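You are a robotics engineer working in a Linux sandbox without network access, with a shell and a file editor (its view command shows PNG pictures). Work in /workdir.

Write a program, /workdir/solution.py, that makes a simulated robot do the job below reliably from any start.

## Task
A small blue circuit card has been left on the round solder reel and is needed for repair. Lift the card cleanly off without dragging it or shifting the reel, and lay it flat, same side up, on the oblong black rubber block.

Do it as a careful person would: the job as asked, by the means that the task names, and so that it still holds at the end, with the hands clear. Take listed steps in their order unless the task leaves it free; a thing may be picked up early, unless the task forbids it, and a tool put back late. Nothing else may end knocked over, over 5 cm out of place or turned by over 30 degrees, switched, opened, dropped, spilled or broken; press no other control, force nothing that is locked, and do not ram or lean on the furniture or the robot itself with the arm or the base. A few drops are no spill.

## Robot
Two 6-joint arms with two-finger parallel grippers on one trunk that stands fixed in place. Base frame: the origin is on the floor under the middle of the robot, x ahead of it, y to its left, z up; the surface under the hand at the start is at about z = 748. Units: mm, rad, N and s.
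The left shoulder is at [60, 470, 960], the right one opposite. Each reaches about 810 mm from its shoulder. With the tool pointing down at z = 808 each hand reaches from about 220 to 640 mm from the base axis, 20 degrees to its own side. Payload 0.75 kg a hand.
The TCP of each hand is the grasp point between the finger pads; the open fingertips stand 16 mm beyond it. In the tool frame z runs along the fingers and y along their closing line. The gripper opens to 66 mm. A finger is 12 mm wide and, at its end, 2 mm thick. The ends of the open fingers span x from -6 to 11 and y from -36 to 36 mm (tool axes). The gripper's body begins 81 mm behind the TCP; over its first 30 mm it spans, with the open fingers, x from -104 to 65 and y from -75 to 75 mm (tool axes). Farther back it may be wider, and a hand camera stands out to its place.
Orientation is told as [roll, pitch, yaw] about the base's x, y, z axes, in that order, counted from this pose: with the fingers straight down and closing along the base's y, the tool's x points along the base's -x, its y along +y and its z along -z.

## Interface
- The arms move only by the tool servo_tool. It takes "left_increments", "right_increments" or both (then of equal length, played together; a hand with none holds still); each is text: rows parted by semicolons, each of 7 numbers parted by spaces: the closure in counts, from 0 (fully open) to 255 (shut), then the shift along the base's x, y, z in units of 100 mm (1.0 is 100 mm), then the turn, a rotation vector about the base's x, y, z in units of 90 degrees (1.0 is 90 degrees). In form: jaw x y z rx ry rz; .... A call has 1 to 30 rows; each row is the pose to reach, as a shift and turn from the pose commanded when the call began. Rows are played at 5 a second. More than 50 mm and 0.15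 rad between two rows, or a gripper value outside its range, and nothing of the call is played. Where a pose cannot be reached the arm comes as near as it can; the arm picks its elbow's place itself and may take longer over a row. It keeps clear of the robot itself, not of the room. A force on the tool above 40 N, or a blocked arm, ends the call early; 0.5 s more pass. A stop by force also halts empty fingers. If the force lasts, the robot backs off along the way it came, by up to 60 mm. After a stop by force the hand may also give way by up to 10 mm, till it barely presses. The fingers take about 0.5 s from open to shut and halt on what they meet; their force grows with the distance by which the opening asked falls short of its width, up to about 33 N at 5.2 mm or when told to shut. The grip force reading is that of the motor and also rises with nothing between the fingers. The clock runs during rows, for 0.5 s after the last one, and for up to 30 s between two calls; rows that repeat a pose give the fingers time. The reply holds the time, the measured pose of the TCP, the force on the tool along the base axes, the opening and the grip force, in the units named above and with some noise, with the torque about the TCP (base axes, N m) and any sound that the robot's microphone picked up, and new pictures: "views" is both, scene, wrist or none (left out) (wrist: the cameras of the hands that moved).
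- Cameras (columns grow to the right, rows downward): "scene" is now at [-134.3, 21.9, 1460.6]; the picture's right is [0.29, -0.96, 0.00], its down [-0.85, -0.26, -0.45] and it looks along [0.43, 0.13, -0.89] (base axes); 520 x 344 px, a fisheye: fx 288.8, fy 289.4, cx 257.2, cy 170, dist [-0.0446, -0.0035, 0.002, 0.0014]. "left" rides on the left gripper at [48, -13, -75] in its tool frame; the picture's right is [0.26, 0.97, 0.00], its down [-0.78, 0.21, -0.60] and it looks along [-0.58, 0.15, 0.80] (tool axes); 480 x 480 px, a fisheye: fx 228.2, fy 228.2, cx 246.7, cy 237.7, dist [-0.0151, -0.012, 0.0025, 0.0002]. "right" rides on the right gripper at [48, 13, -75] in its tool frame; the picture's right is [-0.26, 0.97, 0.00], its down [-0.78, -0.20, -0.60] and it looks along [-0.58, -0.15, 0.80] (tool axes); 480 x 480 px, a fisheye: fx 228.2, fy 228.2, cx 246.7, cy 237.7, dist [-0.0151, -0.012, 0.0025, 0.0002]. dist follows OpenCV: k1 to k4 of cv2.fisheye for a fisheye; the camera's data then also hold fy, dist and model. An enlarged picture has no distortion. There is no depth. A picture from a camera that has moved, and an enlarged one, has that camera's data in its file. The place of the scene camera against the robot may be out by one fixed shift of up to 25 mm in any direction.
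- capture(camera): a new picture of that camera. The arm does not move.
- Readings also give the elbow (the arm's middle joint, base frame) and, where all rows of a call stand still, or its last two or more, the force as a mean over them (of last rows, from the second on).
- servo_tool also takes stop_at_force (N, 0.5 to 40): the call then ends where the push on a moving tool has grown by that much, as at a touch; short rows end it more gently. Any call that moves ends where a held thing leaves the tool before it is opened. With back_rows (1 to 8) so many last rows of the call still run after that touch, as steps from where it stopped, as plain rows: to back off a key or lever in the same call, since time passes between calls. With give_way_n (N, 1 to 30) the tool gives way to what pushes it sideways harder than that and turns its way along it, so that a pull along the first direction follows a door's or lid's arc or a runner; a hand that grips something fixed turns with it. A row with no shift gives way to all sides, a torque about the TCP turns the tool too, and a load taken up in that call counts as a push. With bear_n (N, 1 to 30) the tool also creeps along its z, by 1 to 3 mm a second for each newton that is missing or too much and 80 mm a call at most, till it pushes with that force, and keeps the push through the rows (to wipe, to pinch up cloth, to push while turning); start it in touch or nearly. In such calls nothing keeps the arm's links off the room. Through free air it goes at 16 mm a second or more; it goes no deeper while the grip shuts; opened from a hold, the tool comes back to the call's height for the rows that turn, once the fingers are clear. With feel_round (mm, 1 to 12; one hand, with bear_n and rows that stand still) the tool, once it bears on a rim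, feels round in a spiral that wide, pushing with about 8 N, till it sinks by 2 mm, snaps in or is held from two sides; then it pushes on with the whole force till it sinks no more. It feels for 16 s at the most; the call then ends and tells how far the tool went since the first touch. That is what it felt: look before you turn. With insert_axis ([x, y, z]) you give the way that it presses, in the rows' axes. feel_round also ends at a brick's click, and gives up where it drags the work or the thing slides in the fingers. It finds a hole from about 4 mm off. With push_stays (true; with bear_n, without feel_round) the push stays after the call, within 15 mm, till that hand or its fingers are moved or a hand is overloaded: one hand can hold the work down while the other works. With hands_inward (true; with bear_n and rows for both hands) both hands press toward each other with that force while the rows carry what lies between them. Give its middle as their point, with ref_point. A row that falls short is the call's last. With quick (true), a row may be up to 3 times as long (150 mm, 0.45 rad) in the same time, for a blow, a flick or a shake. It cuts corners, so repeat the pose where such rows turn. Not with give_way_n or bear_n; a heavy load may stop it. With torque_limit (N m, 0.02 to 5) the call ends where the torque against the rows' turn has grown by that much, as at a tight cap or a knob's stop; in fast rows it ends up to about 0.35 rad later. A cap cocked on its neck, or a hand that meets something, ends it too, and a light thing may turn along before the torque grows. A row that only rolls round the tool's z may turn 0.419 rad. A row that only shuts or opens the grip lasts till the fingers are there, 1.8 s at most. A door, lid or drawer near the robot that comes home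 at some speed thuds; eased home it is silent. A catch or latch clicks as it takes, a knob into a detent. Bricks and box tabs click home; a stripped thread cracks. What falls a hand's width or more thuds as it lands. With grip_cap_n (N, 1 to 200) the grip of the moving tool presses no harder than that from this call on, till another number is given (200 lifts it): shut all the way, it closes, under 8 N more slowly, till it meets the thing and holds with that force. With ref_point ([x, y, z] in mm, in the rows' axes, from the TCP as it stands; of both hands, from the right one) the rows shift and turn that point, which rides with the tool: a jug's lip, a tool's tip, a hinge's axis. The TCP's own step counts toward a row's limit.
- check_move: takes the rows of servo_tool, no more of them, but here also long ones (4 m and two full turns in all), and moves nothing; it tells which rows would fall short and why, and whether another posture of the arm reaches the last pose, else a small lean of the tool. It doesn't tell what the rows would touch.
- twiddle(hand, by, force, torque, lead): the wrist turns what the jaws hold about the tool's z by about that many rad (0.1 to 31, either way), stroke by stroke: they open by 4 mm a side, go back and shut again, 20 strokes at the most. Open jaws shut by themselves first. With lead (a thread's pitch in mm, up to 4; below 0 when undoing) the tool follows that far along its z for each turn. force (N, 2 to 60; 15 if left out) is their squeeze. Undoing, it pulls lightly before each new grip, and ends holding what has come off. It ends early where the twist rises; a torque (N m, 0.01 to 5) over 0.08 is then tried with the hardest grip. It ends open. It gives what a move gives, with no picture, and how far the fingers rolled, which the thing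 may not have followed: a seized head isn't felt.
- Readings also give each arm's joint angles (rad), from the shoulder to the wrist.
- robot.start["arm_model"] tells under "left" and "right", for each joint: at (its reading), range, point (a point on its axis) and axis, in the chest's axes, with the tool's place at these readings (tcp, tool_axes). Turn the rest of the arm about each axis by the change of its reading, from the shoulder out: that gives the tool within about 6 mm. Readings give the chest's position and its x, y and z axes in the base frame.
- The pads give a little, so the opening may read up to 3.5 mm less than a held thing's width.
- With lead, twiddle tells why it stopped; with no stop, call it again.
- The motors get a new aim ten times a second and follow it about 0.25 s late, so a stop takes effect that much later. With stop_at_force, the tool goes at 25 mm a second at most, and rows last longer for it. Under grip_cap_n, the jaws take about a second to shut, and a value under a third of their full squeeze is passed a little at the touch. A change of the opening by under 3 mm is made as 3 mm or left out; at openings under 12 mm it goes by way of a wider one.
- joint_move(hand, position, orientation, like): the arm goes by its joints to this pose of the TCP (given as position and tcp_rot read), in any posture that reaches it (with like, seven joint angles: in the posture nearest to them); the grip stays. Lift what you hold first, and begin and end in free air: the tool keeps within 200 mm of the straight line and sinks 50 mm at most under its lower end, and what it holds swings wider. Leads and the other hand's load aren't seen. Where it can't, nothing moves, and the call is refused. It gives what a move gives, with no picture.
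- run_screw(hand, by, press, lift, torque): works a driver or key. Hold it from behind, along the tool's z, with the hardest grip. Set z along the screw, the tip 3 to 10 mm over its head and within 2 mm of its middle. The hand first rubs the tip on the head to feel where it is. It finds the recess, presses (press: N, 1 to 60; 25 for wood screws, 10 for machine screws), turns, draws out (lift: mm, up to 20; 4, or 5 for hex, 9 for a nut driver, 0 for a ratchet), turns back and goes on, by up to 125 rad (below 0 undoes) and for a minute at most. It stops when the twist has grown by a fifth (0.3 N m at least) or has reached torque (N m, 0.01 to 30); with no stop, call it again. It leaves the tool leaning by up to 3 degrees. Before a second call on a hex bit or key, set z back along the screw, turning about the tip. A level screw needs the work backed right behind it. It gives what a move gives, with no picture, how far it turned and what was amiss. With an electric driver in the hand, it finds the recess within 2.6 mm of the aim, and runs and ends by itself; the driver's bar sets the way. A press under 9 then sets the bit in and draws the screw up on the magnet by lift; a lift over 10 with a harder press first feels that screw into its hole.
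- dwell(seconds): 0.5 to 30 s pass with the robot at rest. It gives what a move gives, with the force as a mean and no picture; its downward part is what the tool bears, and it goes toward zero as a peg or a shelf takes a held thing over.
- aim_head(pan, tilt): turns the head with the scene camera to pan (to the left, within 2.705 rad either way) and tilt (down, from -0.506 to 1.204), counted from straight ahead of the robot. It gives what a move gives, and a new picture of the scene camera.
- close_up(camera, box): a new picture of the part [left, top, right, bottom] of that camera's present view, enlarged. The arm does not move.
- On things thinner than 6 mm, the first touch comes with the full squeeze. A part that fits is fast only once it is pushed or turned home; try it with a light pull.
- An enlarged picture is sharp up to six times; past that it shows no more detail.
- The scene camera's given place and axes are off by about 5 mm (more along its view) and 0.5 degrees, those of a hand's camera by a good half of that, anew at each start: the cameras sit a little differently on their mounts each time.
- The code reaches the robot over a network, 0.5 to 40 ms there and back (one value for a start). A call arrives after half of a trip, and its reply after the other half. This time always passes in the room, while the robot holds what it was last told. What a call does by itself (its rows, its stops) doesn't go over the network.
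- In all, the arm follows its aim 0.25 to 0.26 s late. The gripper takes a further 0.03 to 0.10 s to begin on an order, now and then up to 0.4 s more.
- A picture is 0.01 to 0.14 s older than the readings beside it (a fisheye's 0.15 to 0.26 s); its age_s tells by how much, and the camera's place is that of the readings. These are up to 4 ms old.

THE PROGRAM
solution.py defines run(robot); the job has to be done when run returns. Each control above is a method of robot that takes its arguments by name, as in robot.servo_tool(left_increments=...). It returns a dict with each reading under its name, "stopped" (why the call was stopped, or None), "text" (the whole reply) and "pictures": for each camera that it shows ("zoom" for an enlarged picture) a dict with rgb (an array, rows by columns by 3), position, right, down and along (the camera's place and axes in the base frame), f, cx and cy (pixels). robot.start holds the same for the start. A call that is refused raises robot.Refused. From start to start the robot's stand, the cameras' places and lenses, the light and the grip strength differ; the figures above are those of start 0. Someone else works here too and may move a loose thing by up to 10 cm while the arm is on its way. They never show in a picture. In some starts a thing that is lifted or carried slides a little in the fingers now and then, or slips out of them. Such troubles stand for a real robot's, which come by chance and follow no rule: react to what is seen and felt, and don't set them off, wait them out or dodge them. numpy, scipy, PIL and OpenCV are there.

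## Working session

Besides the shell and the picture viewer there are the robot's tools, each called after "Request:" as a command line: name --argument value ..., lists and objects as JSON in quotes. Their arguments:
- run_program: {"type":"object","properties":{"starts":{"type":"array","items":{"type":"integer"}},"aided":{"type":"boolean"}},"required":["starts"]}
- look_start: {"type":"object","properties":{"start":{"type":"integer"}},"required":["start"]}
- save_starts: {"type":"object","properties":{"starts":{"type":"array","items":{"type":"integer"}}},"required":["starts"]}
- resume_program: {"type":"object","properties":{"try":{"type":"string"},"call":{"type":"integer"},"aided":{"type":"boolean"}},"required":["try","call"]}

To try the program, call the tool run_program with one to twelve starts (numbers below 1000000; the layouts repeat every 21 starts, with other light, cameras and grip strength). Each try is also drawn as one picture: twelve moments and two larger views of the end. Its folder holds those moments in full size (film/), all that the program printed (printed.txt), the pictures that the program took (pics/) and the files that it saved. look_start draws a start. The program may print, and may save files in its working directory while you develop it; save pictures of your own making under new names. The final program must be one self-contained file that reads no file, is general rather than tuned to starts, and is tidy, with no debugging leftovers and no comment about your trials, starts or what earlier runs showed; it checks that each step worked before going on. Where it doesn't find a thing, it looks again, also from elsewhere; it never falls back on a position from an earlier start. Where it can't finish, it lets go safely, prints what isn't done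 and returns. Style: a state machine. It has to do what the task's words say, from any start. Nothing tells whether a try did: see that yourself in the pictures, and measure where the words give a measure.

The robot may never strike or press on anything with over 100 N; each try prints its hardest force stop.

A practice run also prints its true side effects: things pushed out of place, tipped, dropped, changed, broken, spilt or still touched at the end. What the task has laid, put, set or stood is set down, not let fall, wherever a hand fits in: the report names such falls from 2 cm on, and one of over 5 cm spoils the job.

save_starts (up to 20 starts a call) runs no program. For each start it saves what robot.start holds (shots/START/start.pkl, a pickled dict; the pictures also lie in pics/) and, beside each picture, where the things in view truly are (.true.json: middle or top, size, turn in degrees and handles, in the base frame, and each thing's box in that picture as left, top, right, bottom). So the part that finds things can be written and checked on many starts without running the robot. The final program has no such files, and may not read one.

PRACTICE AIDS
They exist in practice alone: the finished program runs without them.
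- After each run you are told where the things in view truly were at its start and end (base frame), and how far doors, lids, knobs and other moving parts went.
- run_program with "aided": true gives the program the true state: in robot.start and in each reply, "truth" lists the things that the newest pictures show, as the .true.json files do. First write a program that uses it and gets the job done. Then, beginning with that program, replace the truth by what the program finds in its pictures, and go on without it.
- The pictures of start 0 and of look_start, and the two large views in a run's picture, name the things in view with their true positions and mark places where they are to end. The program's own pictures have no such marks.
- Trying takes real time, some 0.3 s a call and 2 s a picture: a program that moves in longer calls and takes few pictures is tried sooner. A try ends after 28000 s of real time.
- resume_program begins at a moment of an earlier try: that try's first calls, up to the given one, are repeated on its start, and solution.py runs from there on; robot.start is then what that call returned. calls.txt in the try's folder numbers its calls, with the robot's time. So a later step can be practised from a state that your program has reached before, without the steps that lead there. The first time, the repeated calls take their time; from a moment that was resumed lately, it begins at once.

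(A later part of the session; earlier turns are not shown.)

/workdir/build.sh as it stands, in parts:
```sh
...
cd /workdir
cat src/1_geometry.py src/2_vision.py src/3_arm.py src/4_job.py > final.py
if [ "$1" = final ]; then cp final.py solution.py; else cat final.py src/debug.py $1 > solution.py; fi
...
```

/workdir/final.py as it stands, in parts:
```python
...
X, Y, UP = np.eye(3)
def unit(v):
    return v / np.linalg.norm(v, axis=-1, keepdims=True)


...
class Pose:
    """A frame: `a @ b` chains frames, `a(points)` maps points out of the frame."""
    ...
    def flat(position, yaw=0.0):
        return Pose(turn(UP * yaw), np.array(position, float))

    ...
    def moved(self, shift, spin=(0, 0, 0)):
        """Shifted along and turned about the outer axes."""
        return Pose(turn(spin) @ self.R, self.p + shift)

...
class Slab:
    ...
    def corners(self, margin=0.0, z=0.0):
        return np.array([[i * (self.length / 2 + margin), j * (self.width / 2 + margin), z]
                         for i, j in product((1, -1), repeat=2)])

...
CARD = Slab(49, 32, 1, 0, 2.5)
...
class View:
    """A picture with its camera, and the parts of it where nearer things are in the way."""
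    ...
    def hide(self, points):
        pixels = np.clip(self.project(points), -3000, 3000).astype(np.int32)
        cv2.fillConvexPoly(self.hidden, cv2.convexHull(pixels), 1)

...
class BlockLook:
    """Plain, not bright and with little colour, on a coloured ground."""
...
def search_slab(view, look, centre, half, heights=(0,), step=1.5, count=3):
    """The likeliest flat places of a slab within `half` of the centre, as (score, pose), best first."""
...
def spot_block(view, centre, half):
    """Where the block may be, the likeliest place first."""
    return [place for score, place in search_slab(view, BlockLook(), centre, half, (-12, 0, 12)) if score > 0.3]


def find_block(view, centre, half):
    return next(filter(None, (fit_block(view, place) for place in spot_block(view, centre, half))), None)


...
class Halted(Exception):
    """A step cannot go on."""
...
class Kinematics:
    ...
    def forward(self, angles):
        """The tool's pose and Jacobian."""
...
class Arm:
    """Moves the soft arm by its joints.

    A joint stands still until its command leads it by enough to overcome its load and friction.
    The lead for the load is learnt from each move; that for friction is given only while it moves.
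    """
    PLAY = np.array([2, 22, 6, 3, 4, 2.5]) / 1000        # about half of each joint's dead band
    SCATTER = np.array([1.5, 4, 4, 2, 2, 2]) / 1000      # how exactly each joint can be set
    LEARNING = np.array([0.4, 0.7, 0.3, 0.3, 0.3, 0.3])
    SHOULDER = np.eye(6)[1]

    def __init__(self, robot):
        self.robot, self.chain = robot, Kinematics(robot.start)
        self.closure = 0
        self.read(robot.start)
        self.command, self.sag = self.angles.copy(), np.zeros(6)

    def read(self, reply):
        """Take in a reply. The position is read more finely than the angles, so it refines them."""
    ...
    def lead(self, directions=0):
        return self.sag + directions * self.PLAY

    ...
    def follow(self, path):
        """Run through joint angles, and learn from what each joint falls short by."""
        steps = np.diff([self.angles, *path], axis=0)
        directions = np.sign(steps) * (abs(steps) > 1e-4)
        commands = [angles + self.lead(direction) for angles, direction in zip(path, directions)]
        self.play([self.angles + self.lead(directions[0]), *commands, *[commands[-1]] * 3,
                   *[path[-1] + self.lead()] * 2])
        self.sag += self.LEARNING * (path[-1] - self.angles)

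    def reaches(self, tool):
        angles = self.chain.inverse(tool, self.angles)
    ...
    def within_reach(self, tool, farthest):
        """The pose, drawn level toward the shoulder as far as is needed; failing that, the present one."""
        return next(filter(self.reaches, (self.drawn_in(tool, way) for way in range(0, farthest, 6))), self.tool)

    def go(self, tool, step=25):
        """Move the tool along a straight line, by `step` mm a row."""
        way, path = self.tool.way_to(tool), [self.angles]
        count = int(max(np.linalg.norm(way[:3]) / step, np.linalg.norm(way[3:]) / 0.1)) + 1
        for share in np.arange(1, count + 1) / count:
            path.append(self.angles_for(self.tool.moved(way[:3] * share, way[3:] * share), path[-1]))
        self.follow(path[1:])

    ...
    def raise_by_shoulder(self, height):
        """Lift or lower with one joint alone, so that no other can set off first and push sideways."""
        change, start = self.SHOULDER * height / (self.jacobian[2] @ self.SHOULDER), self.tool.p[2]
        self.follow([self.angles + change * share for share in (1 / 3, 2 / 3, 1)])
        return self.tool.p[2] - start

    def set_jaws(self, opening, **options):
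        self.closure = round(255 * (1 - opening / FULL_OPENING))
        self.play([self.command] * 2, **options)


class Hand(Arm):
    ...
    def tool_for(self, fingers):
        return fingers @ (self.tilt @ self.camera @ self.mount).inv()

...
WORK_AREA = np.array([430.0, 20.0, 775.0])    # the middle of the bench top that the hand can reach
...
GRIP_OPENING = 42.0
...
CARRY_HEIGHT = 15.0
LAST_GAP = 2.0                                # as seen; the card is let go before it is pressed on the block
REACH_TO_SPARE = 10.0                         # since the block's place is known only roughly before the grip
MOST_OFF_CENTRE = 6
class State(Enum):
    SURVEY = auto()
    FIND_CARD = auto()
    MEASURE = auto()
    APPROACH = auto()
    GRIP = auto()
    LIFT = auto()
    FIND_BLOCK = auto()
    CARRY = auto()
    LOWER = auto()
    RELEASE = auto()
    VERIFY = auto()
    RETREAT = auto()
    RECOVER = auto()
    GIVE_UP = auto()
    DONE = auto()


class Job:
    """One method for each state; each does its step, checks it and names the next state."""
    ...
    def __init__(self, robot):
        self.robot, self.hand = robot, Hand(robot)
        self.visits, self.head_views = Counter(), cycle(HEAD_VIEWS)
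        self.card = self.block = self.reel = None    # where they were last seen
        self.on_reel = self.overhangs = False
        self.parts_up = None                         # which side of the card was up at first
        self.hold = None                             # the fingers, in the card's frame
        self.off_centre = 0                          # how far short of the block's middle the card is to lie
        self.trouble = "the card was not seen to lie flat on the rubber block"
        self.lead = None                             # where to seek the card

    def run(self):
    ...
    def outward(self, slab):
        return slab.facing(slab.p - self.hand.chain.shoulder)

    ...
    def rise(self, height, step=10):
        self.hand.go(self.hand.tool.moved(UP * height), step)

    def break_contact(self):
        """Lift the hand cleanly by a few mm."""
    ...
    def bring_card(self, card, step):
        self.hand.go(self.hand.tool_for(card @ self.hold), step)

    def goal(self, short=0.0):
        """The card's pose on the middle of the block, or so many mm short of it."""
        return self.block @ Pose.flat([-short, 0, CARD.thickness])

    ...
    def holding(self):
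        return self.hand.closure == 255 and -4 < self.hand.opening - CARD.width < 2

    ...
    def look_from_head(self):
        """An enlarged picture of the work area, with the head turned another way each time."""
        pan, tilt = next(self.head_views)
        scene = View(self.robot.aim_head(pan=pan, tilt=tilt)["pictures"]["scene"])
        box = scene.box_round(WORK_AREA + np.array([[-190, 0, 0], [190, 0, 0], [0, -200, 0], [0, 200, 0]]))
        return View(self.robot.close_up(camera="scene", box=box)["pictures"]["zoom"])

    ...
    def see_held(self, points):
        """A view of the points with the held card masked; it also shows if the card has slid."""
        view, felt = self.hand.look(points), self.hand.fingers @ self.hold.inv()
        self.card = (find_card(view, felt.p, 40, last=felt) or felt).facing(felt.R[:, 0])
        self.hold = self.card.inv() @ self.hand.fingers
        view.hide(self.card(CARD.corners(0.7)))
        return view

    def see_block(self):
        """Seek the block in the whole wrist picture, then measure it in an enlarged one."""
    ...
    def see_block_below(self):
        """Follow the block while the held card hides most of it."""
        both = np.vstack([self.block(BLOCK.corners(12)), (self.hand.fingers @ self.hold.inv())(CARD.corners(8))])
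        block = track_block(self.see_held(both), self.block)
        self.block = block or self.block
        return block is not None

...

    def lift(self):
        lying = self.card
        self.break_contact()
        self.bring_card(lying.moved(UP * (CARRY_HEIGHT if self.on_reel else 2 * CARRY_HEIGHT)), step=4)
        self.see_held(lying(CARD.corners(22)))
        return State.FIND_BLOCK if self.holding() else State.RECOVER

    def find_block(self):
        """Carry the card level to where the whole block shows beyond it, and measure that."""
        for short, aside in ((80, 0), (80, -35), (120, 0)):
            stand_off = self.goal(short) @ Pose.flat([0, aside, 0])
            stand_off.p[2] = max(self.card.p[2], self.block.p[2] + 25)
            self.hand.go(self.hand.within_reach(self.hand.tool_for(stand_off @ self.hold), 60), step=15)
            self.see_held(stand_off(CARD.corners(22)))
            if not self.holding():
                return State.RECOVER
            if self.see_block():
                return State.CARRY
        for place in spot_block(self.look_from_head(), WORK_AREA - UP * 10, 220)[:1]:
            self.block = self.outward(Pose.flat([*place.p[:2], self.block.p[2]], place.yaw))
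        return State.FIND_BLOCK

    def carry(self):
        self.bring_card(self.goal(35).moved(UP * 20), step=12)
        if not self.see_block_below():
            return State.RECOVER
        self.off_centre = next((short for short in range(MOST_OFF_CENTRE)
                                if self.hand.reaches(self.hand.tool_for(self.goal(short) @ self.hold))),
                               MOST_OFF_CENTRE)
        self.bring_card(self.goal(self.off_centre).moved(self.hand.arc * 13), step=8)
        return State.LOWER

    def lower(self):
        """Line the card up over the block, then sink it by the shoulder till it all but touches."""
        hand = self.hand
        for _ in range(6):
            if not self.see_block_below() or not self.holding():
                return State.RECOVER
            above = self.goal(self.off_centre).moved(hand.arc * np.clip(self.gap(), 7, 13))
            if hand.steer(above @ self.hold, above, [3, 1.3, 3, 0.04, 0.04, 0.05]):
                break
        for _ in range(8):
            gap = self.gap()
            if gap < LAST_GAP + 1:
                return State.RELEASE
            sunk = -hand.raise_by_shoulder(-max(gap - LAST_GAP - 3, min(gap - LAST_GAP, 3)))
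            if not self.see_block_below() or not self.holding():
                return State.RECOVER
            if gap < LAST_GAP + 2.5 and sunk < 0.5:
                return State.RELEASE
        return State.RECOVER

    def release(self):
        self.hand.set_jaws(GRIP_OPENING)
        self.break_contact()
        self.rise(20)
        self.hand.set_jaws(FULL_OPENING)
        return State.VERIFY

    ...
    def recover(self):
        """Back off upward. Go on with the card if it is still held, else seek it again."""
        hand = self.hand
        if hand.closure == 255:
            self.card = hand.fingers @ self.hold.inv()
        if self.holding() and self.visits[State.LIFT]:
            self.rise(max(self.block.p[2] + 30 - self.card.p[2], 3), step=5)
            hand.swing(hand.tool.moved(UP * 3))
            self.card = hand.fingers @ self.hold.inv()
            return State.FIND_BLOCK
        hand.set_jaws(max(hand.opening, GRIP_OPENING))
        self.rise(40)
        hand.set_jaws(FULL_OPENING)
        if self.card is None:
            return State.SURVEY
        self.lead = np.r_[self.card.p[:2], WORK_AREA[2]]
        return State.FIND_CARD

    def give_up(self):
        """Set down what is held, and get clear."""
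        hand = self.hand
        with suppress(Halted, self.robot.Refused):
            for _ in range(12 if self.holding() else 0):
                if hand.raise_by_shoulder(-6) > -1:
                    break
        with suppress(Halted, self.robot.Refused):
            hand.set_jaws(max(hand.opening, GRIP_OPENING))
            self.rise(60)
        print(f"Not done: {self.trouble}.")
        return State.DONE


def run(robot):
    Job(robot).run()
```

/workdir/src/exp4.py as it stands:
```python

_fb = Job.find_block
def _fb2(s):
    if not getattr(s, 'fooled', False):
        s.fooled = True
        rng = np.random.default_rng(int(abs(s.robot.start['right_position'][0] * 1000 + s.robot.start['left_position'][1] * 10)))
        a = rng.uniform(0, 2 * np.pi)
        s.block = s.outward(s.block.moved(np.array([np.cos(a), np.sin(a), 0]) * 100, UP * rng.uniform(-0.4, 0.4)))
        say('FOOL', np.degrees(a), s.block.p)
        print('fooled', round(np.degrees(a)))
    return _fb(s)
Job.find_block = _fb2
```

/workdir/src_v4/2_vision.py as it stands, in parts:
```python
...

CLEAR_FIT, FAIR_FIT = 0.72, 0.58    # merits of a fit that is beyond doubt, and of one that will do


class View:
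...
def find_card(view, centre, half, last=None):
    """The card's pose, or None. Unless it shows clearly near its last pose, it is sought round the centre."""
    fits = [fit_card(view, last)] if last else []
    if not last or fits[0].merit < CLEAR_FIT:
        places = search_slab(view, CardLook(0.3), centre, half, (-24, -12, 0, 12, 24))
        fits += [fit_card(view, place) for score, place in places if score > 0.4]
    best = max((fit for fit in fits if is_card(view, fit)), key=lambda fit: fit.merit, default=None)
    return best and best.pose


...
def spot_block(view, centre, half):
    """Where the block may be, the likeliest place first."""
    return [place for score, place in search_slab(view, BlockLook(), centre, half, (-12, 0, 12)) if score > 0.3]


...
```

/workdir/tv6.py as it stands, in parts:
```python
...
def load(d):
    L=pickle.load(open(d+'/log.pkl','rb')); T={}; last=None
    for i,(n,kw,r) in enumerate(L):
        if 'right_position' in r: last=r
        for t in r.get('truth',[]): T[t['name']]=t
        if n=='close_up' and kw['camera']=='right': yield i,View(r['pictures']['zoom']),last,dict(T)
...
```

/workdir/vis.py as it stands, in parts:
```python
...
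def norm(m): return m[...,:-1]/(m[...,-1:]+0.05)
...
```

View /workdir/runs/023_start5/film.png

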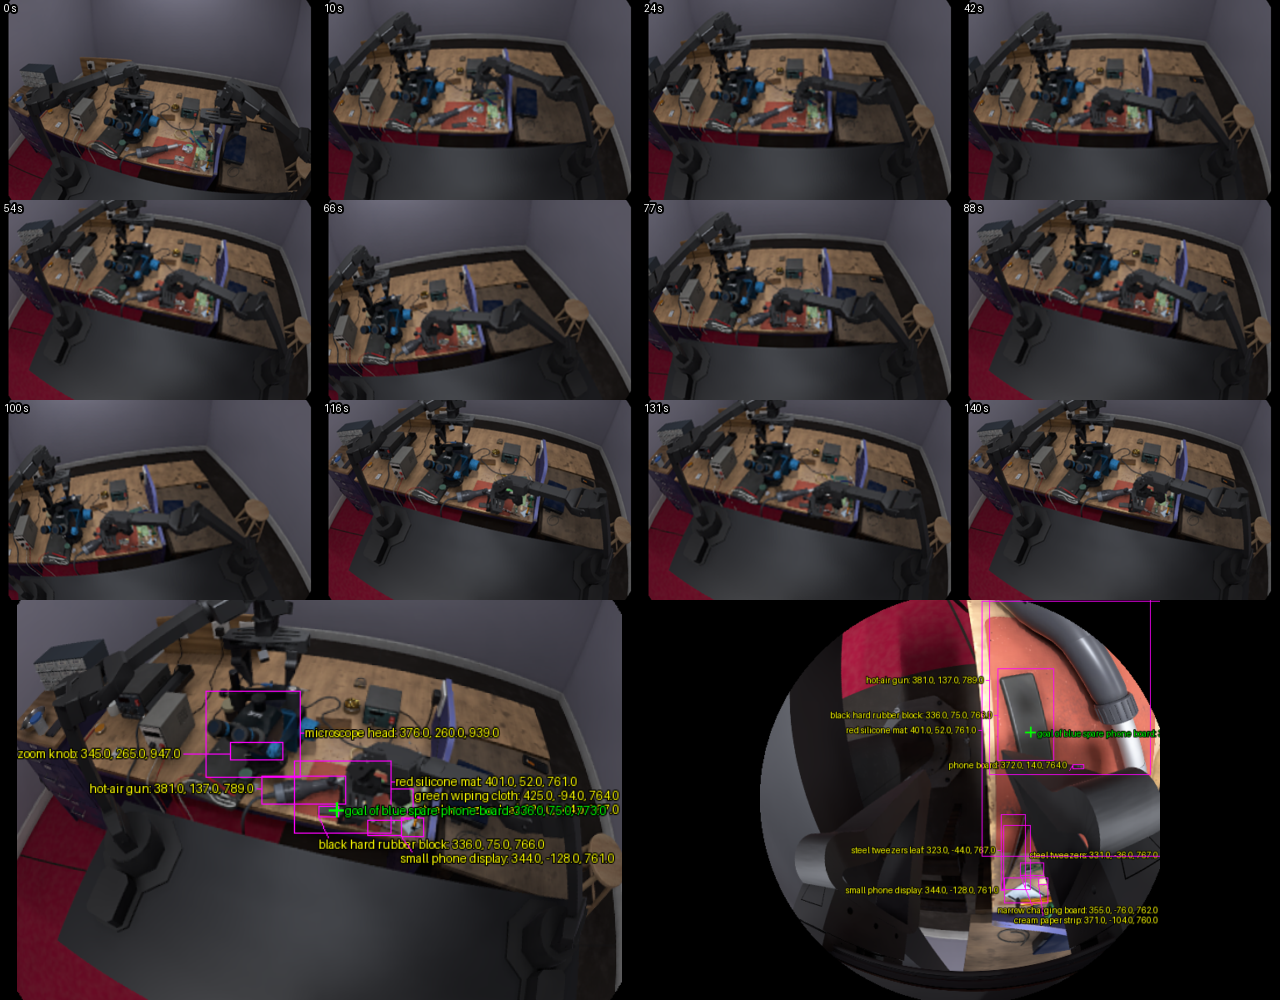

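```bash
cd /workdir && for s in 4 8 7; do echo == $s; sed -n '/^FOOL/,$p' runs/023_start$s/trace.txt | grep -v nudge | cut -c1-170 | sed 's/ dq .*//' | head -48; done; cat shot.py
```

```text
== 4
FOOL 291.00724393154746 [362.5  22.1 762.1]
FIND_BLOCK
   30 t=36.6 want [-28.3 -75.1   0.1] got [-65.4 -46.4  11.6]
  -> CARRY card [371.8 -14.3 812.6] y125.0 s3.0 block [323.9 121.2 768.7] y104.8 s0.1 q [0.81, 0.82, 1.22, 0.63, 1.09, 1.5] op 31.5 8.4 | 
CARRY
   34 t=41.2 want [-34.7 104.4 -23.4] got [-17.6  92.9 -32.3]
      both False card in block [-50.7 -13.3  11.0] true  block [323.9 121.2 768.7] B [20.3 -0.2 -5.2] slope 0.7
  -> RECOVER card [349.6  75.6 780.8] y104.5 s0.7 block [323.9 121.2 768.7] y104.8 s0.1 q [0.99, 0.96, 1.04, 0.49, 0.81, 2.04] op 31.5 8.2 | 
RECOVER
   36 t=43.8 want [-0.0 -0.0 17.9] got [11.1 -4.8 11.4]
   37 t=44.6 swing [362.2  81.6 800.7] sag [ -7 -34  -4  -1  -3 -11]
  -> FIND_BLOCK card [367.8  67.0 796.0] y104.6 s2.0 block [323.9 121.2 768.7] y104.8 s0.1 q [0.96, 0.94, 1.03, 0.46, 0.85, 2.03] op 31.5 8.4 | 
FIND_BLOCK
   38 t=46.9 want [-23.4 -23.3   0.3] got [-18.7 -24.3   2.9]
  -> CARRY card [349.1  42.7 798.6] y104.8 s1.0 block [330.6 118.3 766.4] y104.6 s0.0 q [0.96, 0.82, 1.25, 0.55, 0.76, 1.94] op 31.5 8.2 | 
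CARRY
   42 t=50.3 want [ -9.5  41.7 -11.0] got [ -8.1  39.5 -12.0]
      both True card in block [-35.6   3.4  19.2] true  block [335.3 117.9 766.4] B [20.3 -0.1 -5.1] slope 0.4
   44 t=53.2 want [-3.6 38.3 -6.2] got [-2.2 36.7 -8.1]
  -> LOWER card [340.8  82.5 786.6] y104.6 s0.4 block [335.3 117.9 766.4] y104.4 s0.0 q [1.05, 1.11, 0.74, 0.42, 0.92, 2.18] op 31.5 8.4 | 
LOWER
      both True card in block [ 2.1  0.3 11.0] true  block [339.8 117.0 766.3] B [20.3 -0.1 -5.0] slope 0.5
   46 t=55.4 want [2.4 0.8 0.2] got [3.1 0.6 1.0]
      both True card in block [ 1.9 -2.1 12.2] true  block [340.2 117.0 766.3] B [20.3 -0.1 -5.1] slope 0.9
   48 t=57.8 want [-1.0 -1.7 -7.2] got [-0.2 -1.6 -4.3]
      both True card in block [ 0.5 -1.8  8.0] true  block [339.9 117.1 766.3] B [20.3 -0.1 -5.2] slope 0.9
   50 t=60.3 want [-0.4 -0.7 -3.0] got [ 0.3 -0.7 -1.1]
      both True card in block [-0.6 -1.9  6.9] true  block [339.8 117.2 766.5] B [20.3 -0.1 -5.3] slope 0.8
   52 t=62.8 want [-0.4 -0.7 -3.0] got [ 0.5 -0.3 -1.1]
      both True card in block [-1.8 -2.4  6.0] true  block [339.6 118.1 766.0] B [20.3 -0.1 -5.1] slope 0.9
   54 t=65.2 want [-0.4 -0.7 -3.0] got [0.5 0.3 0.2]
      both True card in block [-2.8 -2.5  6.0] true  block [339.7 119.4 766.2] B [20.4 -0.1 -5.0] slope 0.8
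   56 t=67.8 want [-0.4 -0.7 -3.0] got [ 1.2  0.1 -0.1]
      both True card in block [-4.0 -3.1  6.1] true  block [339.9 120.3 766.2] B [20.3 -0.1 -5.0] slope 0.6
   58 t=70.3 want [-0.4 -0.7 -3.0] got [ 0.2 -0.3 -0.2]
      both True card in block [-5.5 -3.2  5.8] true  block [340.0 121.6 766.0] B [20.3 -0.1 -5.1] slope 0.5
   60 t=72.7 want [-0.4 -0.7 -3.0] got [ 1.3 -0.9 -0.1]
      both True card in block [-7.9 -3.7  5.8] true  block [340.1 122.6 766.1] B [20.3 -0.1 -5.0] slope 0.9
   62 t=75.3 want [-0.4 -0.7 -3.0] got [ 1.1 -0.1  0.1]
      both True card in block [-10.5  -4.0   5.8] true  block [340.5 125.4 766.1] B [20.4 -0.1 -5.0] slope 0.9
  -> RECOVER card [346.8 116.1 772.9] y103.9 s0.9 block [340.5 125.4 766.1] y103.1 s0.0 q [1.04, 1.13, 0.72, 0.42, 0.93, 2.19] op 31.5 8.6 | 
     cornerB in card [20.4 -0.1 -5.0] lean 33.2 yaxis [-0.7  0.9] card in block [-10.5  -4.0   6.8]
RECOVER
   64 t=78.1 want [ 0.0  0.0 23.2] got [-1.8 -2.7  9.0]
   65 t=78.8 swing [339.0 127.0 786.5] sag [  2 -36   2   1  -7   1]
  -> FIND_BLOCK card [344.7 112.4 781.8] y104.3 s2.0 block [340.5 125.4 766.1] y103.1 s0.0 q [1.04, 1.11, 0.72, 0.4, 0.97, 2.2] op 31.5 8.3 | 
FIND_BLOCK
   66 t=81.5 want [ 14.3 -65.0   9.8] got [ 13.4 -64.5  13.6]
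== 8
FOOL 320.35470248320837 [405.4   9.0 768.8]
FIND_BLOCK
   59 t=71.6 want [ -1.0 -53.0  -0.1] got [-15.8 -40.1   1.4]
  -> CARRY card [417.5 -53.0 810.0] y109.2 s1.5 block [318.1  89.7 762.7] y102.3 s0.0 q [0.75, 0.81, 1.16, 0.41, 1.11, 1.81] op 31.6 8.9 | 
CARRY
   63 t=76.6 want [-90.7 108.7 -26.3] got [-82.4 103.7 -27.4]
      both False card in block [-41.5  -7.1  19.0] true  block [318.1  89.7 762.7] B [16.6  0.2 -6.3] slope 1.4
  -> RECOVER card [333.9  50.6 782.8] y102.5 s1.4 block [318.1  89.7 762.7] y102.3 s0.0 q [1.01, 0.92, 1.05, 0.33, 0.97, 2.2] op 31.6 8.9 | 
RECOVER
   65 t=78.9 want [ 0.0  0.0 10.0] got [ 2.6 -2.0  6.4]
   66 t=79.6 swing [337.2  59.6 801.8] sag [ -4 -31  -3  -1  -3  -3]
  -> FIND_BLOCK card [337.5  47.9 793.1] y102.8 s1.7 block [318.1  89.7 762.7] y102.3 s0.0 q [1.0, 0.9, 1.04, 0.31, 0.99, 2.2] op 31.6 9.1 | 
FIND_BLOCK
   67 t=82.0 want [ -1.9 -36.4   0.0] got [ -0.7 -38.0   1.1]
   71 t=85.0 want [32.6  8.9  0.0] got [34.6  7.7 -0.8]
  -> CARRY card [371.1  17.7 792.5] y102.1 s0.2 block [325.2  81.2 756.2] y101.5 s0.0 q [0.91, 0.88, 1.09, 0.36, 1.0, 2.1] op 31.6 9.5 | 
CARRY
   75 t=88.5 want [-38.7  29.2 -15.3] got [-37.7  28.0 -15.4]
      both True card in block [-28.0  -2.4  20.1] true  block [325.8  72.5 756.2] B [16.7  0.1 -5.9] slope 0.9
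   77 t=91.2 want [-4.9 30.3 -7.1] got [-1.7 29.3 -3.0]
  -> LOWER card [333.2  45.4 777.2] y101.5 s0.9 block [325.8  72.5 756.2] y100.3 s0.0 q [1.03, 1.02, 0.88, 0.32, 1.02, 2.29] op 31.6 8.9 | 
LOWER
      both False card in block [ 0.0 -6.0 19.3] true  block [325.8  72.5 756.2] B [18.1  0.1 -8.0] slope 0.3
  -> RECOVER card [331.8  73.6 776.5] y100.2 s0.3 block [325.8  72.5 756.2] y100.3 s0.0 q [1.03, 1.02, 0.88, 0.32, 1.02, 2.29] op 31.6 8.9 | 
     cornerB in card [18.1  0.1 -8.0] lean 19.0 yaxis [ 0.3 -0.6] card in block [ 0.0 -6.0 20.3]
RECOVER
   79 t=93.5 want [-0.0 -0.0  9.7] got [-1.0 -1.9  2.2]
   80 t=94.2 swing [331.0  85.0 789.7] sag [  1 -30  -7   3  -1  -2]
  -> FIND_BLOCK card [331.0  71.9 782.7] y100.1 s1.0 block [325.8  72.5 756.2] y100.3 s0.0 q [1.03, 1.01, 0.87, 0.32, 1.05, 2.3] op 31.6 8.7 | 
FIND_BLOCK
   81 t=97.2 want [  9.1 -78.2   0.2] got [  8.6 -76.5   3.8]
   85 t=100.2 want [34.9  4.8 -0.2] got [35.3  4.6 -0.4]
  -> CARRY card [375.1   0.2 785.8] y100.7 s0.3 block [319.3  77.2 763.0] y99.1 s0.0 q [0.89, 0.85, 1.18, 0.37, 0.94, 2.09] op 31.6 9.6 | 
CARRY
   89 t=103.9 want [-49.7  42.5  -1.9] got [-48.4  42.9  -3.3]
      both True card in block [-37.4  -2.8  18.4] true  block [320.6  80.1 763.0] B [18.0  0.2 -8.0] slope 0.6
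   91 t=107.0 want [-2.4 40.2 -5.4] got [-3.7 41.6 -5.7]
  -> LOWER card [326.2  43.0 782.4] y98.8 s0.6 block [320.6  80.1 763.0] y94.2 s0.0 q [1.06, 1.02, 0.87, 0.29, 0.99, 2.43] op 31.6 9.1 | 
LOWER
      both True card in block [7.4 1.7 1.6] true  block [323.8  77.3 774.3] B [18.1  0.1 -8.0] slope 0.2
   93 t=109.5 want [ 3.2 -4.9  5.0] got [ 2.2 -5.4  3.7]
      both True card in block [ 2.2 -1.3  5.9] true  block [322.7  77.0 773.5] B [18.2  0.1 -7.5] slope 2.4
   95 t=112.0 want [-0.4 -0.7 -3.0] got [-0.9 -1.3 -3.5]
      both True card in block [0.2 0.1 1.6] true  block [322.8  77.7 774.7] B [18.3  0.1 -7.5] slope 2.7
  -> RELEASE card [322.7  77.8 777.3] y95.7 s2.7 block [322.8  77.7 774.7] y95.4 s0.0 q [1.05, 1.02, 0.86, 0.29, 1.04, 2.41] op 31.6 8.8 | 
     cornerB in card [18.3  0.1 -7.5] lean 19.7 yaxis [ 0.4 -0.5] card in block [0.2 0.1 2.6]
RELEASE
   97 t=113.3 jaws 42 moved [-0.1  0.1  0.1]
== 7
FOOL 40.255980556054084 [412.1 191.6 765.0]
FIND_BLOCK
   32 t=38.7 want [-32.8  37.2   0.1] got [-32.2  37.1   5.1]
  -> CARRY card [406.9  68.8 810.0] y106.6 s0.3 block [332.5 132.6 762.8] y98.2 s0.0 q [0.86, 1.04, 0.79, 0.64, 1.04, 1.88] op 31.5 8.8 | 
CARRY
   36 t=42.7 want [-67.6  29.6 -26.3] got [-66.2  29.4 -30.7]
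      both True card in block [-36.8   6.1  15.8] true  block [340.0 134.9 762.8] B [21.7 -0.0 -4.0] slope 0.6
   38 t=45.8 want [ 3.6 40.2 -2.8] got [ 2.3 39.3 -3.5]
  -> LOWER card [338.6  97.6 779.6] y98.1 s0.6 block [340.0 134.9 762.8] y97.3 s0.0 q [1.03, 1.13, 0.74, 0.56, 0.84, 2.19] op 31.5 8.7 | 
LOWER
      both False card in block [ 1.8 -1.1 12.8] true  block [340.0 134.9 762.8] B [21.9 -0.0 -4.3] slope 1.0
  -> RECOVER card [340.9 136.8 776.7] y97.5 s1.0 block [340.0 134.9 762.8] y97.3 s0.0 q [1.03, 1.13, 0.74, 0.56, 0.84, 2.19] op 31.5 8.7 | 
     cornerB in card [21.9 -0.0 -4.3] lean 35.4 yaxis [0.0 1.4] card in block [ 1.8 -1.1 13.8]
RECOVER
   40 t=48.5 want [ 0.0  0.0 16.2] got [-0.9 -0.9 12.1]
   41 t=49.2 swing [337.7 150.0 805.8] sag [  1 -30  -5   2  -2   1]
  -> FIND_BLOCK card [340.9 137.3 795.8] y97.6 s0.9 block [340.0 134.9 762.8] y97.3 s0.0 q [1.03, 1.1, 0.74, 0.55, 0.86, 2.21] op 31.5 8.4 | 
FIND_BLOCK
   42 t=52.2 want [  9.2 -81.9   0.1] got [  8.6 -81.6   0.2]
  -> CARRY card [349.4  56.1 795.4] y97.3 s2.7 block [345.0 123.8 772.5] y96.6 s0.0 q [0.94, 0.83, 1.29, 0.77, 0.67, 1.86] op 31.5 8.8 | 
CARRY
   46 t=55.5 want [-0.1 32.6 -1.4] got [-1.1 31.2 -2.0]
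      both True card in block [-36.1  -0.0  19.5] true  block [343.6 123.5 772.5] B [21.8 -0.1 -4.2] slope 2.5
   48 t=58.4 want [-2.7 38.9 -7.0] got [-3.4 38.6 -8.0]
  -> LOWER card [347.8  87.6 793.0] y96.7 s2.5 block [343.6 123.5 772.5] y96.7 s0.0 q [1.02, 1.05, 0.87, 0.59, 0.78, 2.15] op 31.5 8.8 | 
LOWER
      both True card in block [ 4.4 -3.7 10.0] true  block [341.5 121.2 773.9] B [21.7  0.2 -2.8] slope 3.0
   50 t=60.7 want [-1.5 -2.4  0.9] got [-1.2 -2.1  1.6]
      both True card in block [ 1.9 -1.6 10.9] true  block [342.1 122.0 774.6] B [21.8 -0.0 -4.0] slope 2.5
   52 t=63.2 want [-0.8 -1.3 -5.9] got [-0.2 -1.6 -8.5]
      both True card in block [-0.3 -1.2  4.3] true  block [341.9 122.6 773.3] B [21.9 -0.0 -4.1] slope 2.0
   54 t=65.7 want [-0.3 -0.5 -2.3] got [ 0.2 -0.1 -0.8]
      both True card in block [ 0.3 -0.9  1.6] true  block [342.8 121.9 775.2] B [21.9  0.0 -4.0] slope 2.0
  -> RELEASE card [343.6 122.3 777.9] y97.8 s2.0 block [342.8 121.9 775.2] y97.2 s0.0 q [1.0, 1.07, 0.87, 0.68, 0.8, 2.07] op 31.5 9.6 | 
     cornerB in card [21.9  0.0 -4.0] lean 37.2 yaxis [-0.1  0.6] card in block [ 0.3 -0.9  2.6]
RELEASE
   56 t=67.0 jaws 42 moved [0.0 0.4 0.5]
   57 t=69.3 want [ 1.4  2.1 10.0] got [1.0 2.0 7.4]
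   58 t=71.7 want [-0.0 -0.0 20.0] got [ 0.9 -0.4 20.1]
   59 t=72.8 jaws 66 moved [-0.1  0.1  0.3]
  -> VERIFY card [343.6 122.3 777.9] y97.8 s2.0 block [342.8 121.9 775.2] y97.2 s0.0 q [1.0, 1.02, 0.87, 0.66, 0.83, 2.09] op 66.1 0.0 | 
VERIFY
  -> RETREAT card [342.6 121.6 777.8] y97.9 s1.3 block [341.5 121.2 774.9] y97.1 s0.0 q [1.0, 1.02, 0.87, 0.66, 0.83, 2.09] op 66.1 0.0 | 
RETREAT
   61 t=76.1 want [ -0.0  -0.0 100.0] got [ 0.8  0.1 99.0]
  -> DONE card [342.6 121.6 777.8] y97.9 s1.3 block [341.5 121.2 774.9] y97.1 s0.0 q [1.0, 0.91, 0.75, 0.56, 1.02, 2.26] op 66.1 0.0 | 
import pickle,sys,cv2,numpy as np
ims=[]; size=int(sys.argv[1]); cols=int(sys.argv[2])
for a in sys.argv[3:]:
    d,i=a.split(':'); L=pickle.load(open('runs/'+d+'/log.pkl','rb'))
    for i in i.split(','):
        j=int(i)
        while not L[j][2].get('pictures'): j+=1
        im=list(L[j][2]['pictures'].values())[0]['rgb'][...,::-1]; s=size/max(im.shape[:2]); im=cv2.resize(im,None,fx=s,fy=s,interpolation=cv2.INTER_AREA if s<1 else cv2.INTER_CUBIC)
        c=np.zeros((size,size,3),np.uint8); c[:im.shape[0],:im.shape[1]]=im[:size,:size]; cv2.putText(c,'%s:%d'%(d,j),(3,14),0,0.45,(0,255,255),1); ims.append(c)
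while len(ims)%cols: ims.append(np.zeros_like(ims[0]))
cv2.imwrite('v/a.png',np.vstack([np.hstack(ims[i:i+cols]) for i in range(0,len(ims),cols)]))
```

```bash
cd /workdir && python3 - <<'EOF'
import pickle
for s,rng in ((8,range(59,93)),(4,range(30,46))):
    L=pickle.load(open('runs/023_start%d/log.pkl'%s,'rb'))
    print(s,[(i,L[i][0][:5]) for i in rng if L[i][2].get('pictures')])
EOF
python3 shot.py 330 4 023_start8:61,62,69,70,73,74,83,84,87,88 023_start4:40,41
```

```text
8 [(60, 'close'), (61, 'captu'), (62, 'close'), (64, 'close'), (68, 'close'), (69, 'captu'), (70, 'close'), (72, 'close'), (73, 'captu'), (74, 'close'), (76, 'close'), (78, 'close'), (82, 'close'), (83, 'captu'), (84, 'close'), (86, 'close'), (87, 'captu'), (88, 'close'), (90, 'close'), (92, 'close')]
4 [(31, 'close'), (32, 'captu'), (33, 'close'), (35, 'close'), (39, 'close'), (40, 'captu'), (41, 'close'), (43, 'close'), (45, 'close')]
```

View /workdir/v/a.png

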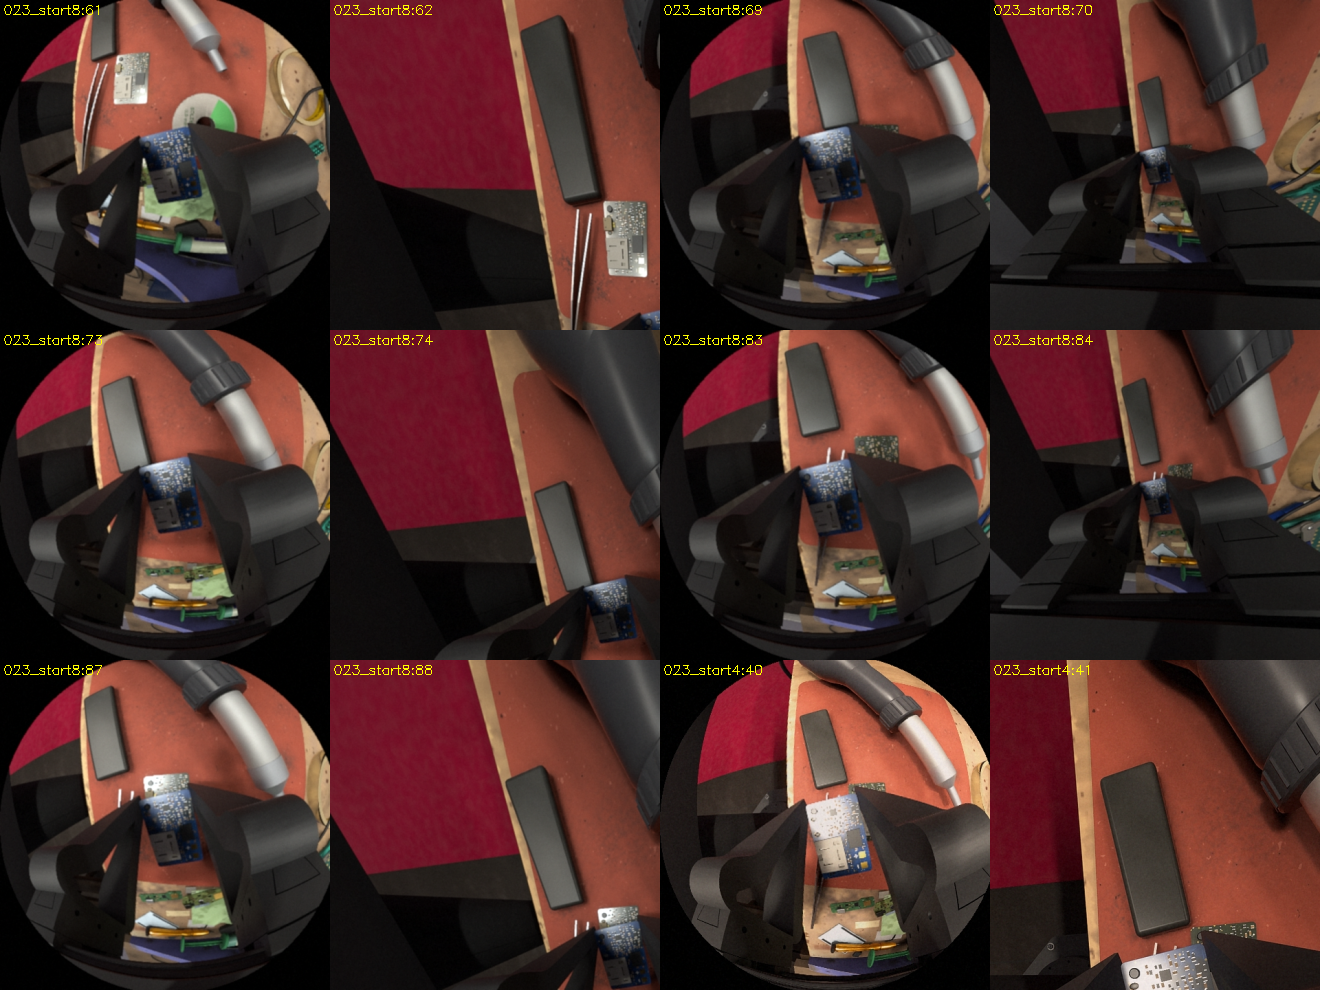

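```bash
cd /workdir && grep -E "^[A-Z]|level" runs/023_start8/trace.txt | cut -c1-100 | head -40; python3 - <<'EOF'
import glob,re,numpy as np
for d in sorted(glob.glob('/workdir/runs/02[123]_*')):
    t=open(d+'/trace.txt').read()
    zs=[float(m.split()[-1]) for m in re.findall(r'-> CARRY card .*? block \[([^\]]*)\]',t)]
    v=re.findall(r'-> RETREAT card \[([^\]]*)\].*? block \[([^\]]*)\]',t)
    r=re.findall(r'-> RELEASE card \[([^\]]*)\].*? block \[([^\]]*)\]',t)
    w=[np.linalg.norm(np.array(a.split(),float)-np.array(b.split(),float)) for a,b in re.findall(r'want \[([^\]]*)\] got \[([^\]]*)\]',t)]
    if v: 
        cz=float(v[-1][0].split()[-1])-1
        print(d[14:],'standoff err',np.round(np.array(zs)-cz,1),'release: block %.1f card %.1f'%(float(r[-1][1].split()[-1])-cz,float(r[-1][0].split()[-1])-1-cz),'verify block %.1f'%(float(v[-1][1].split()[-1])-cz),'max miss %.1f'%max(w))
EOF
```

```text
SURVEY
FIND_CARD
MEASURE
      level 2.73 tilt [-1.4 -2.3 -0.6]
APPROACH
      level 0.61 tilt [-1.8 -1.9 -0.8]
      level 0.22 tilt [-1.9 -1.7 -0.8]
      level 0.06 tilt [-2.0 -1.7 -0.9]
      level 0.04 tilt [-2.0 -1.7 -0.8]
      level 0.03 tilt [-2.0 -1.7 -0.9]
      level 0.14 tilt [-1.9 -1.6 -0.8]
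      level 0.48 tilt [-2.3 -1.8 -1.0]
GRIP
LIFT
RECOVER
FIND_CARD
MEASURE
      level 1.37 tilt [-1.2 -2.4 -0.4]
APPROACH
      level 1.37 tilt [-2.0 -1.4 -0.7]
      level 0.27 tilt [-2.1 -1.6 -0.8]
      level 0.46 tilt [-1.7 -1.6 -0.6]
      level 0.32 tilt [-2.0 -1.7 -0.7]
      level 0.03 tilt [-2.0 -1.7 -0.7]
GRIP
LIFT
FOOL 320.35470248320837 [405.4   9.0 768.8]
FIND_BLOCK
CARRY
RECOVER
FIND_BLOCK
CARRY
LOWER
RECOVER
FIND_BLOCK
CARRY
LOWER
RELEASE
VERIFY
RETREAT
021_start40 standoff err [-1.4] release: block -0.9 card 0.3 verify block -1.2 max miss 4.5
021_start41 standoff err [-0.6] release: block -0.7 card 1.9 verify block -1.3 max miss 6.6
021_start42 standoff err [-2.1] release: block -1.0 card -0.1 verify block -1.0 max miss 4.5
021_start43 standoff err [-2.4] release: block -1.0 card -0.4 verify block -2.1 max miss 8.5
021_start44 standoff err [-1.9] release: block -0.7 card 0.7 verify block -0.9 max miss 4.5
021_start45 standoff err [-1.5] release: block -1.4 card -0.6 verify block -1.1 max miss 6.9
021_start46 standoff err [-2.3 -3.6] release: block -1.7 card 0.3 verify block -2.0 max miss 8.4
021_start47 standoff err [-3.2] release: block -1.8 card -0.1 verify block -1.5 max miss 9.7
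021_start48 standoff err [-1.8] release: block -1.3 card 0.4 verify block -1.6 max miss 3.7
021_start49 standoff err [-2.3] release: block -1.3 card 0.1 verify block -1.4 max miss 7.2
021_start50 standoff err [-1.4] release: block -1.4 card 0.1 verify block -1.6 max miss 5.9
021_start51 standoff err [-2.1] release: block -0.4 card 3.5 verify block -1.4 max miss 6.5
022_start41 standoff err [-1.1] release: block -1.5 card -0.8 verify block -1.3 max miss 3.3
022_start46 standoff err [-3.3] release: block -1.9 card 0.8 verify block -2.0 max miss 5.9
022_start47 standoff err [-2.5] release: block -2.9 card 2.0 verify block -1.4 max miss 9.4
022_start49 standoff err [-0.8] release: block -0.4 card 0.9 verify block -1.7 max miss 7.4
022_start52 standoff err [-3.4] release: block -1.0 card -0.5 verify block -1.2 max miss 7.5
022_start53 standoff err [-1.7] release: block -1.5 card 0.3 verify block -1.4 max miss 3.6
022_start54 standoff err [-2.4] release: block -1.2 card 0.6 verify block -1.7 max miss 7.2
022_start55 standoff err [-2.6] release: block -1.3 card 0.0 verify block -1.4 max miss 5.7
022_start56 standoff err [-1.8] release: block -1.2 card 0.4 verify block -1.2 max miss 4.5
022_start58 standoff err [-4.3] release: block -1.9 card -0.6 verify block -1.5 max miss 4.6
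023_start10 standoff err [-8.4] release: block -1.2 card 1.1 verify block -1.4 max miss 8.8
023_start3 standoff err [-5.9] release: block -1.4 card 0.5 verify block -1.3 max miss 5.1
023_start4 standoff err [ 1.7 -0.6 -0.8] release: block -0.8 card 2.0 verify block -1.2 max miss 48.3
023_start6 standoff err [-4.7] release: block -1.4 card 0.3 verify block -1.4 max miss 7.0
023_start7 standoff err [-14.   -4.3] release: block -1.6 card 0.1 verify block -1.9 max miss 5.0
023_start8 standoff err [-12.3 -18.8 -12. ] release: block -0.3 card 1.3 verify block -0.8 max miss 19.7
023_start9 standoff err [-5.7] release: block -0.9 card 2.6 verify block -1.2 max miss 5.4
```

```bash
cd /workdir && python3 - <<'EOF'
p='src/4_job.py'
s=open(p).read()

old=s[s.index("        for _ in range(8):\n            gap = self.gap()"):s.index("    def release(self):")]
new='''        stalls = 0
        for _ in range(8):
            gap = self.gap()
            if gap < RELEASE_GAPS[stalls]:
                return State.RELEASE
            step = max(gap - 5, min(gap - 2, 3))
            stalls = stalls + 1 if hand.raise_by_shoulder(-step) > -0.4 * step else 0
            if stalls == len(RELEASE_GAPS) or not self.see_block_below() or not self.holding():
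                break
        return State.RECOVER

'''
s=s.replace(old,new)
s=s.replace('''LAST_GAP = 2.0                                # as seen; the card is let go before it is pressed on the block
''','''RELEASE_GAPS = (3.0, 4.5, 9.0)                # as seen, after 0, 1 and 2 steps in which the card hardly sank
''')

old=s[s.index("    def find_block(self):"):s.index("    def carry(self):")]
new='''    def find_block(self):
        """Carry the card level to where the whole block shows beyond it, and measure that."""
        for aside in (0, -35):
            stand_off = self.goal(80) @ Pose.flat([0, aside, 0])
            stand_off.p[2] = max(self.card.p[2], self.block.p[2] + 25)
            self.hand.go(self.hand.within_reach(self.hand.tool_for(stand_off @ self.hold), 60), step=15)
            self.see_held(stand_off(CARD.corners(22)))
            if not self.holding():
                return State.RECOVER
            if self.see_block():
                return State.CARRY
        return State.SEEK_BLOCK

    def seek_block(self):
        """The block isn't where it was: get the hand out of the way, and look from there and from the head."""
        self.bring_card_back()
        if not self.see_block():
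            for place in spot_block(self.look_from_head(), WORK_AREA - UP * 10, 220)[:1]:
                self.block = self.outward(Pose.flat([*place.p[:2], self.block.p[2]], place.yaw))
        return State.FIND_BLOCK

'''
s=s.replace(old,new)
s=s.replace('''    FIND_BLOCK = auto()
''','''    FIND_BLOCK = auto()
    SEEK_BLOCK = auto()
''')
s=s.replace('''    def goal(self, short=0.0):''','''    def bring_card_back(self):
        """Hold the card over the place from which it was taken."""
        above = self.source.moved(UP * CARRY_HEIGHT)
        self.rise(max(above.p[2] - self.card.p[2], 1))
        self.bring_card(above, step=15)
        self.card = above

    def goal(self, short=0.0):''')
s=s.replace('''        self.hold = None                             # the fingers, in the card's frame
''','''        self.source = None                           # where the card was taken from
        self.hold = None                             # the fingers, in the card's frame
''')
old=s[s.index("    def lift(self):"):s.index("    def find_block(self):")]
new='''    def lift(self):
        self.source = self.card
        self.break_contact()
        self.bring_card(self.source.moved(UP * (CARRY_HEIGHT if self.on_reel else 2 * CARRY_HEIGHT)), step=4)
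        self.see_held(self.source(CARD.corners(22)))
        return State.FIND_BLOCK if self.holding() else State.RECOVER

'''
s=s.replace(old,new)
s=s.replace("        if self.holding() and self.visits[State.LIFT]:\n","        if self.holding() and self.source:\n")
old=s[s.index("    def give_up(self):"):s.index("def run(robot):")]
new='''    def give_up(self):
        """Put the card back if it is still held, and get clear."""
        hand = self.hand
        with suppress(Halted, self.robot.Refused):
            if self.holding() and self.source:
                self.bring_card_back()
                self.bring_card(self.source.moved(UP * 2), step=4)
        with suppress(Halted, self.robot.Refused):
            hand.set_jaws(max(hand.opening, GRIP_OPENING))
            self.rise(60)
        print(f"Not done: {self.trouble}.")
        return State.DONE


'''
s=s.replace(old,new)
open(p,'w').write(s)

p='src/3_arm.py'
s=open(p).read()
s=s.replace('''                   *[path[-1] + self.lead()] * 2])
''','''                   *[path[-1] + self.lead()] * 2])
        if np.linalg.norm(self.chain.forward(path[-1])[0].p - self.tool.p) > self.MOST_MISS:
            raise Halted("something holds the arm up")
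''')
s=s.replace('''    SHOULDER = np.eye(6)[1]
''','''    MOST_MISS = 17.0                                     # a free move ends nearer to its aim than this
    SHOULDER = np.eye(6)[1]
''')
open(p,'w').write(s)
EOF
./build.sh src/exp4.py && cat > bz.py <<'EOF'
import pickle,glob,re,sys,numpy as np
exec(open('final.py').read())
from multiprocessing import Pool
def job(a):
    d,i,bp,cp,cy=a
    L=pickle.load(open(d+'/log.pkl','rb')); v=View(L[i][2]['pictures']['right']); v.hide(Pose.flat(cp,cy)(CARD.corners(3)))
    out=[]
    for hs in ((-12,0,12),(-24,-12,0,12,24)):
        r=[]
        for dz in (-22,-12,0,12):
            c=[pl for sc,pl in search_slab(v,BlockLook(),bp+[0,0,dz],150,hs) if sc>0.3]
            e=v.pose.p
            r.append(next((k for k,pl in enumerate(c) if np.linalg.norm(np.cross(unit(pl.p-e),bp-e))<18),9))
        out.append(r)
    return d[5:],i,out
A=[]
for d in sorted(glob.glob('runs/02[23]_*')):
    t=open(d+'/trace.txt').read(); L=pickle.load(open(d+'/log.pkl','rb'))
    v=re.findall(r'-> RETREAT card \[([^\]]*)\].*? block \[([^\]]*)\]',t)
    if not v: continue
    bp=np.array(v[-1][1].split(),float)
    for m in re.finditer(r'\nFIND_BLOCK\n((?:   \d+ t.*\n)+)  -> CARRY card \[([^\]]*)\] y([-\d.]+)',t):
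        ls=m.group(1).strip().split('\n')
        for l in ls:
            A.append((d,int(l.split()[0])+2,bp,np.array(m.group(2).split(),float),np.radians(float(m.group(3)))))
with Pool(8) as p:
    for r in p.map(job,A): print(*r)
EOF
python3 bz.py
```

```text
1205 solution.py
022_start41 32 [[0, 0, 0, 9], [0, 0, 0, 0]]
022_start46 34 [[0, 0, 0, 0], [0, 0, 0, 0]]
022_start47 85 [[0, 0, 0, 0], [0, 0, 0, 0]]
022_start49 72 [[0, 0, 0, 0], [0, 0, 0, 0]]
022_start52 34 [[0, 0, 0, 0], [0, 0, 0, 0]]
022_start53 36 [[0, 0, 0, 0], [0, 0, 0, 0]]
022_start54 36 [[0, 0, 0, 0], [0, 0, 0, 0]]
022_start55 40 [[0, 0, 0, 0], [0, 0, 0, 0]]
022_start56 42 [[0, 0, 0, 0], [0, 0, 0, 0]]
022_start58 34 [[0, 0, 0, 0], [0, 0, 0, 0]]
023_start10 34 [[0, 0, 0, 0], [0, 0, 0, 0]]
023_start3 45 [[0, 0, 0, 0], [0, 0, 0, 0]]
023_start4 32 [[0, 0, 9, 9], [0, 0, 9, 0]]
023_start4 40 [[0, 0, 0, 9], [0, 0, 0, 0]]
023_start4 68 [[0, 0, 0, 9], [0, 0, 0, 0]]
023_start6 36 [[0, 0, 0, 0], [0, 0, 0, 0]]
023_start7 34 [[0, 0, 0, 0], [0, 0, 0, 0]]
023_start7 44 [[0, 0, 0, 0], [0, 0, 0, 0]]
023_start8 61 [[0, 0, 0, 0], [0, 0, 0, 0]]
023_start8 69 [[0, 0, 0, 0], [0, 0, 0, 0]]
023_start8 73 [[0, 0, 0, 0], [0, 0, 0, 0]]
023_start8 83 [[0, 0, 0, 0], [0, 0, 0, 0]]
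023_start8 87 [[0, 0, 0, 0], [0, 0, 0, 0]]
023_start9 38 [[0, 0, 0, 0], [0, 0, 0, 0]]
```

```bash
cd /workdir && python3 - <<'EOF'
p='src/2_vision.py'
s=open(p).read()
s=s.replace('''CLEAR_FIT, FAIR_FIT = 0.72, 0.58    # merits of a fit that is beyond doubt, and of one that will do
''','''CLEAR_FIT, FAIR_FIT = 0.72, 0.58    # merits of a fit that is beyond doubt, and of one that will do
HEIGHTS = (-24, -12, 0, 12, 24)     # at which a thing is sought, from where it is expected
''')
s=s.replace("centre, half, (-24, -12, 0, 12, 24))","centre, half, HEIGHTS)")
s=s.replace("centre, half, (-12, 0, 12)) if score","centre, half, HEIGHTS) if score")
open(p,'w').write(s)
EOF
grep -n HEIGHTS src/2_vision.py
cat >> src/exp4.py <<'EOF'
_sb = Job.see_block
def _sb2(s):
    if getattr(s, 'fooled', False) and s.robot.start['right_position'][2] * 10 % 4 < 1:
        print('blind'); return False
    return _sb(s)
Job.see_block = _sb2
EOF
./build.sh src/exp4.py; python3 - <<'EOF'
import pickle,glob
for d in sorted(glob.glob('/workdir/runs/023_*')):
    L=pickle.load(open(d+'/log.pkl','rb')); print(d[-8:], L[0][2]['right_position'][2]*10%4<1)
EOF
```

```text
4:HEIGHTS = (-24, -12, 0, 12, 24)     # at which a thing is sought, from where it is expected
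285:        places = search_slab(view, CardLook(0.3), centre, half, HEIGHTS)
299:    return [place for score, place in search_slab(view, BlockLook(), centre, half, HEIGHTS) if score > 0.3]
1212 solution.py
_start10 False
3_start3 False
3_start4 False
3_start5 False
3_start6 True
3_start7 False
3_start8 False
3_start9 False
```

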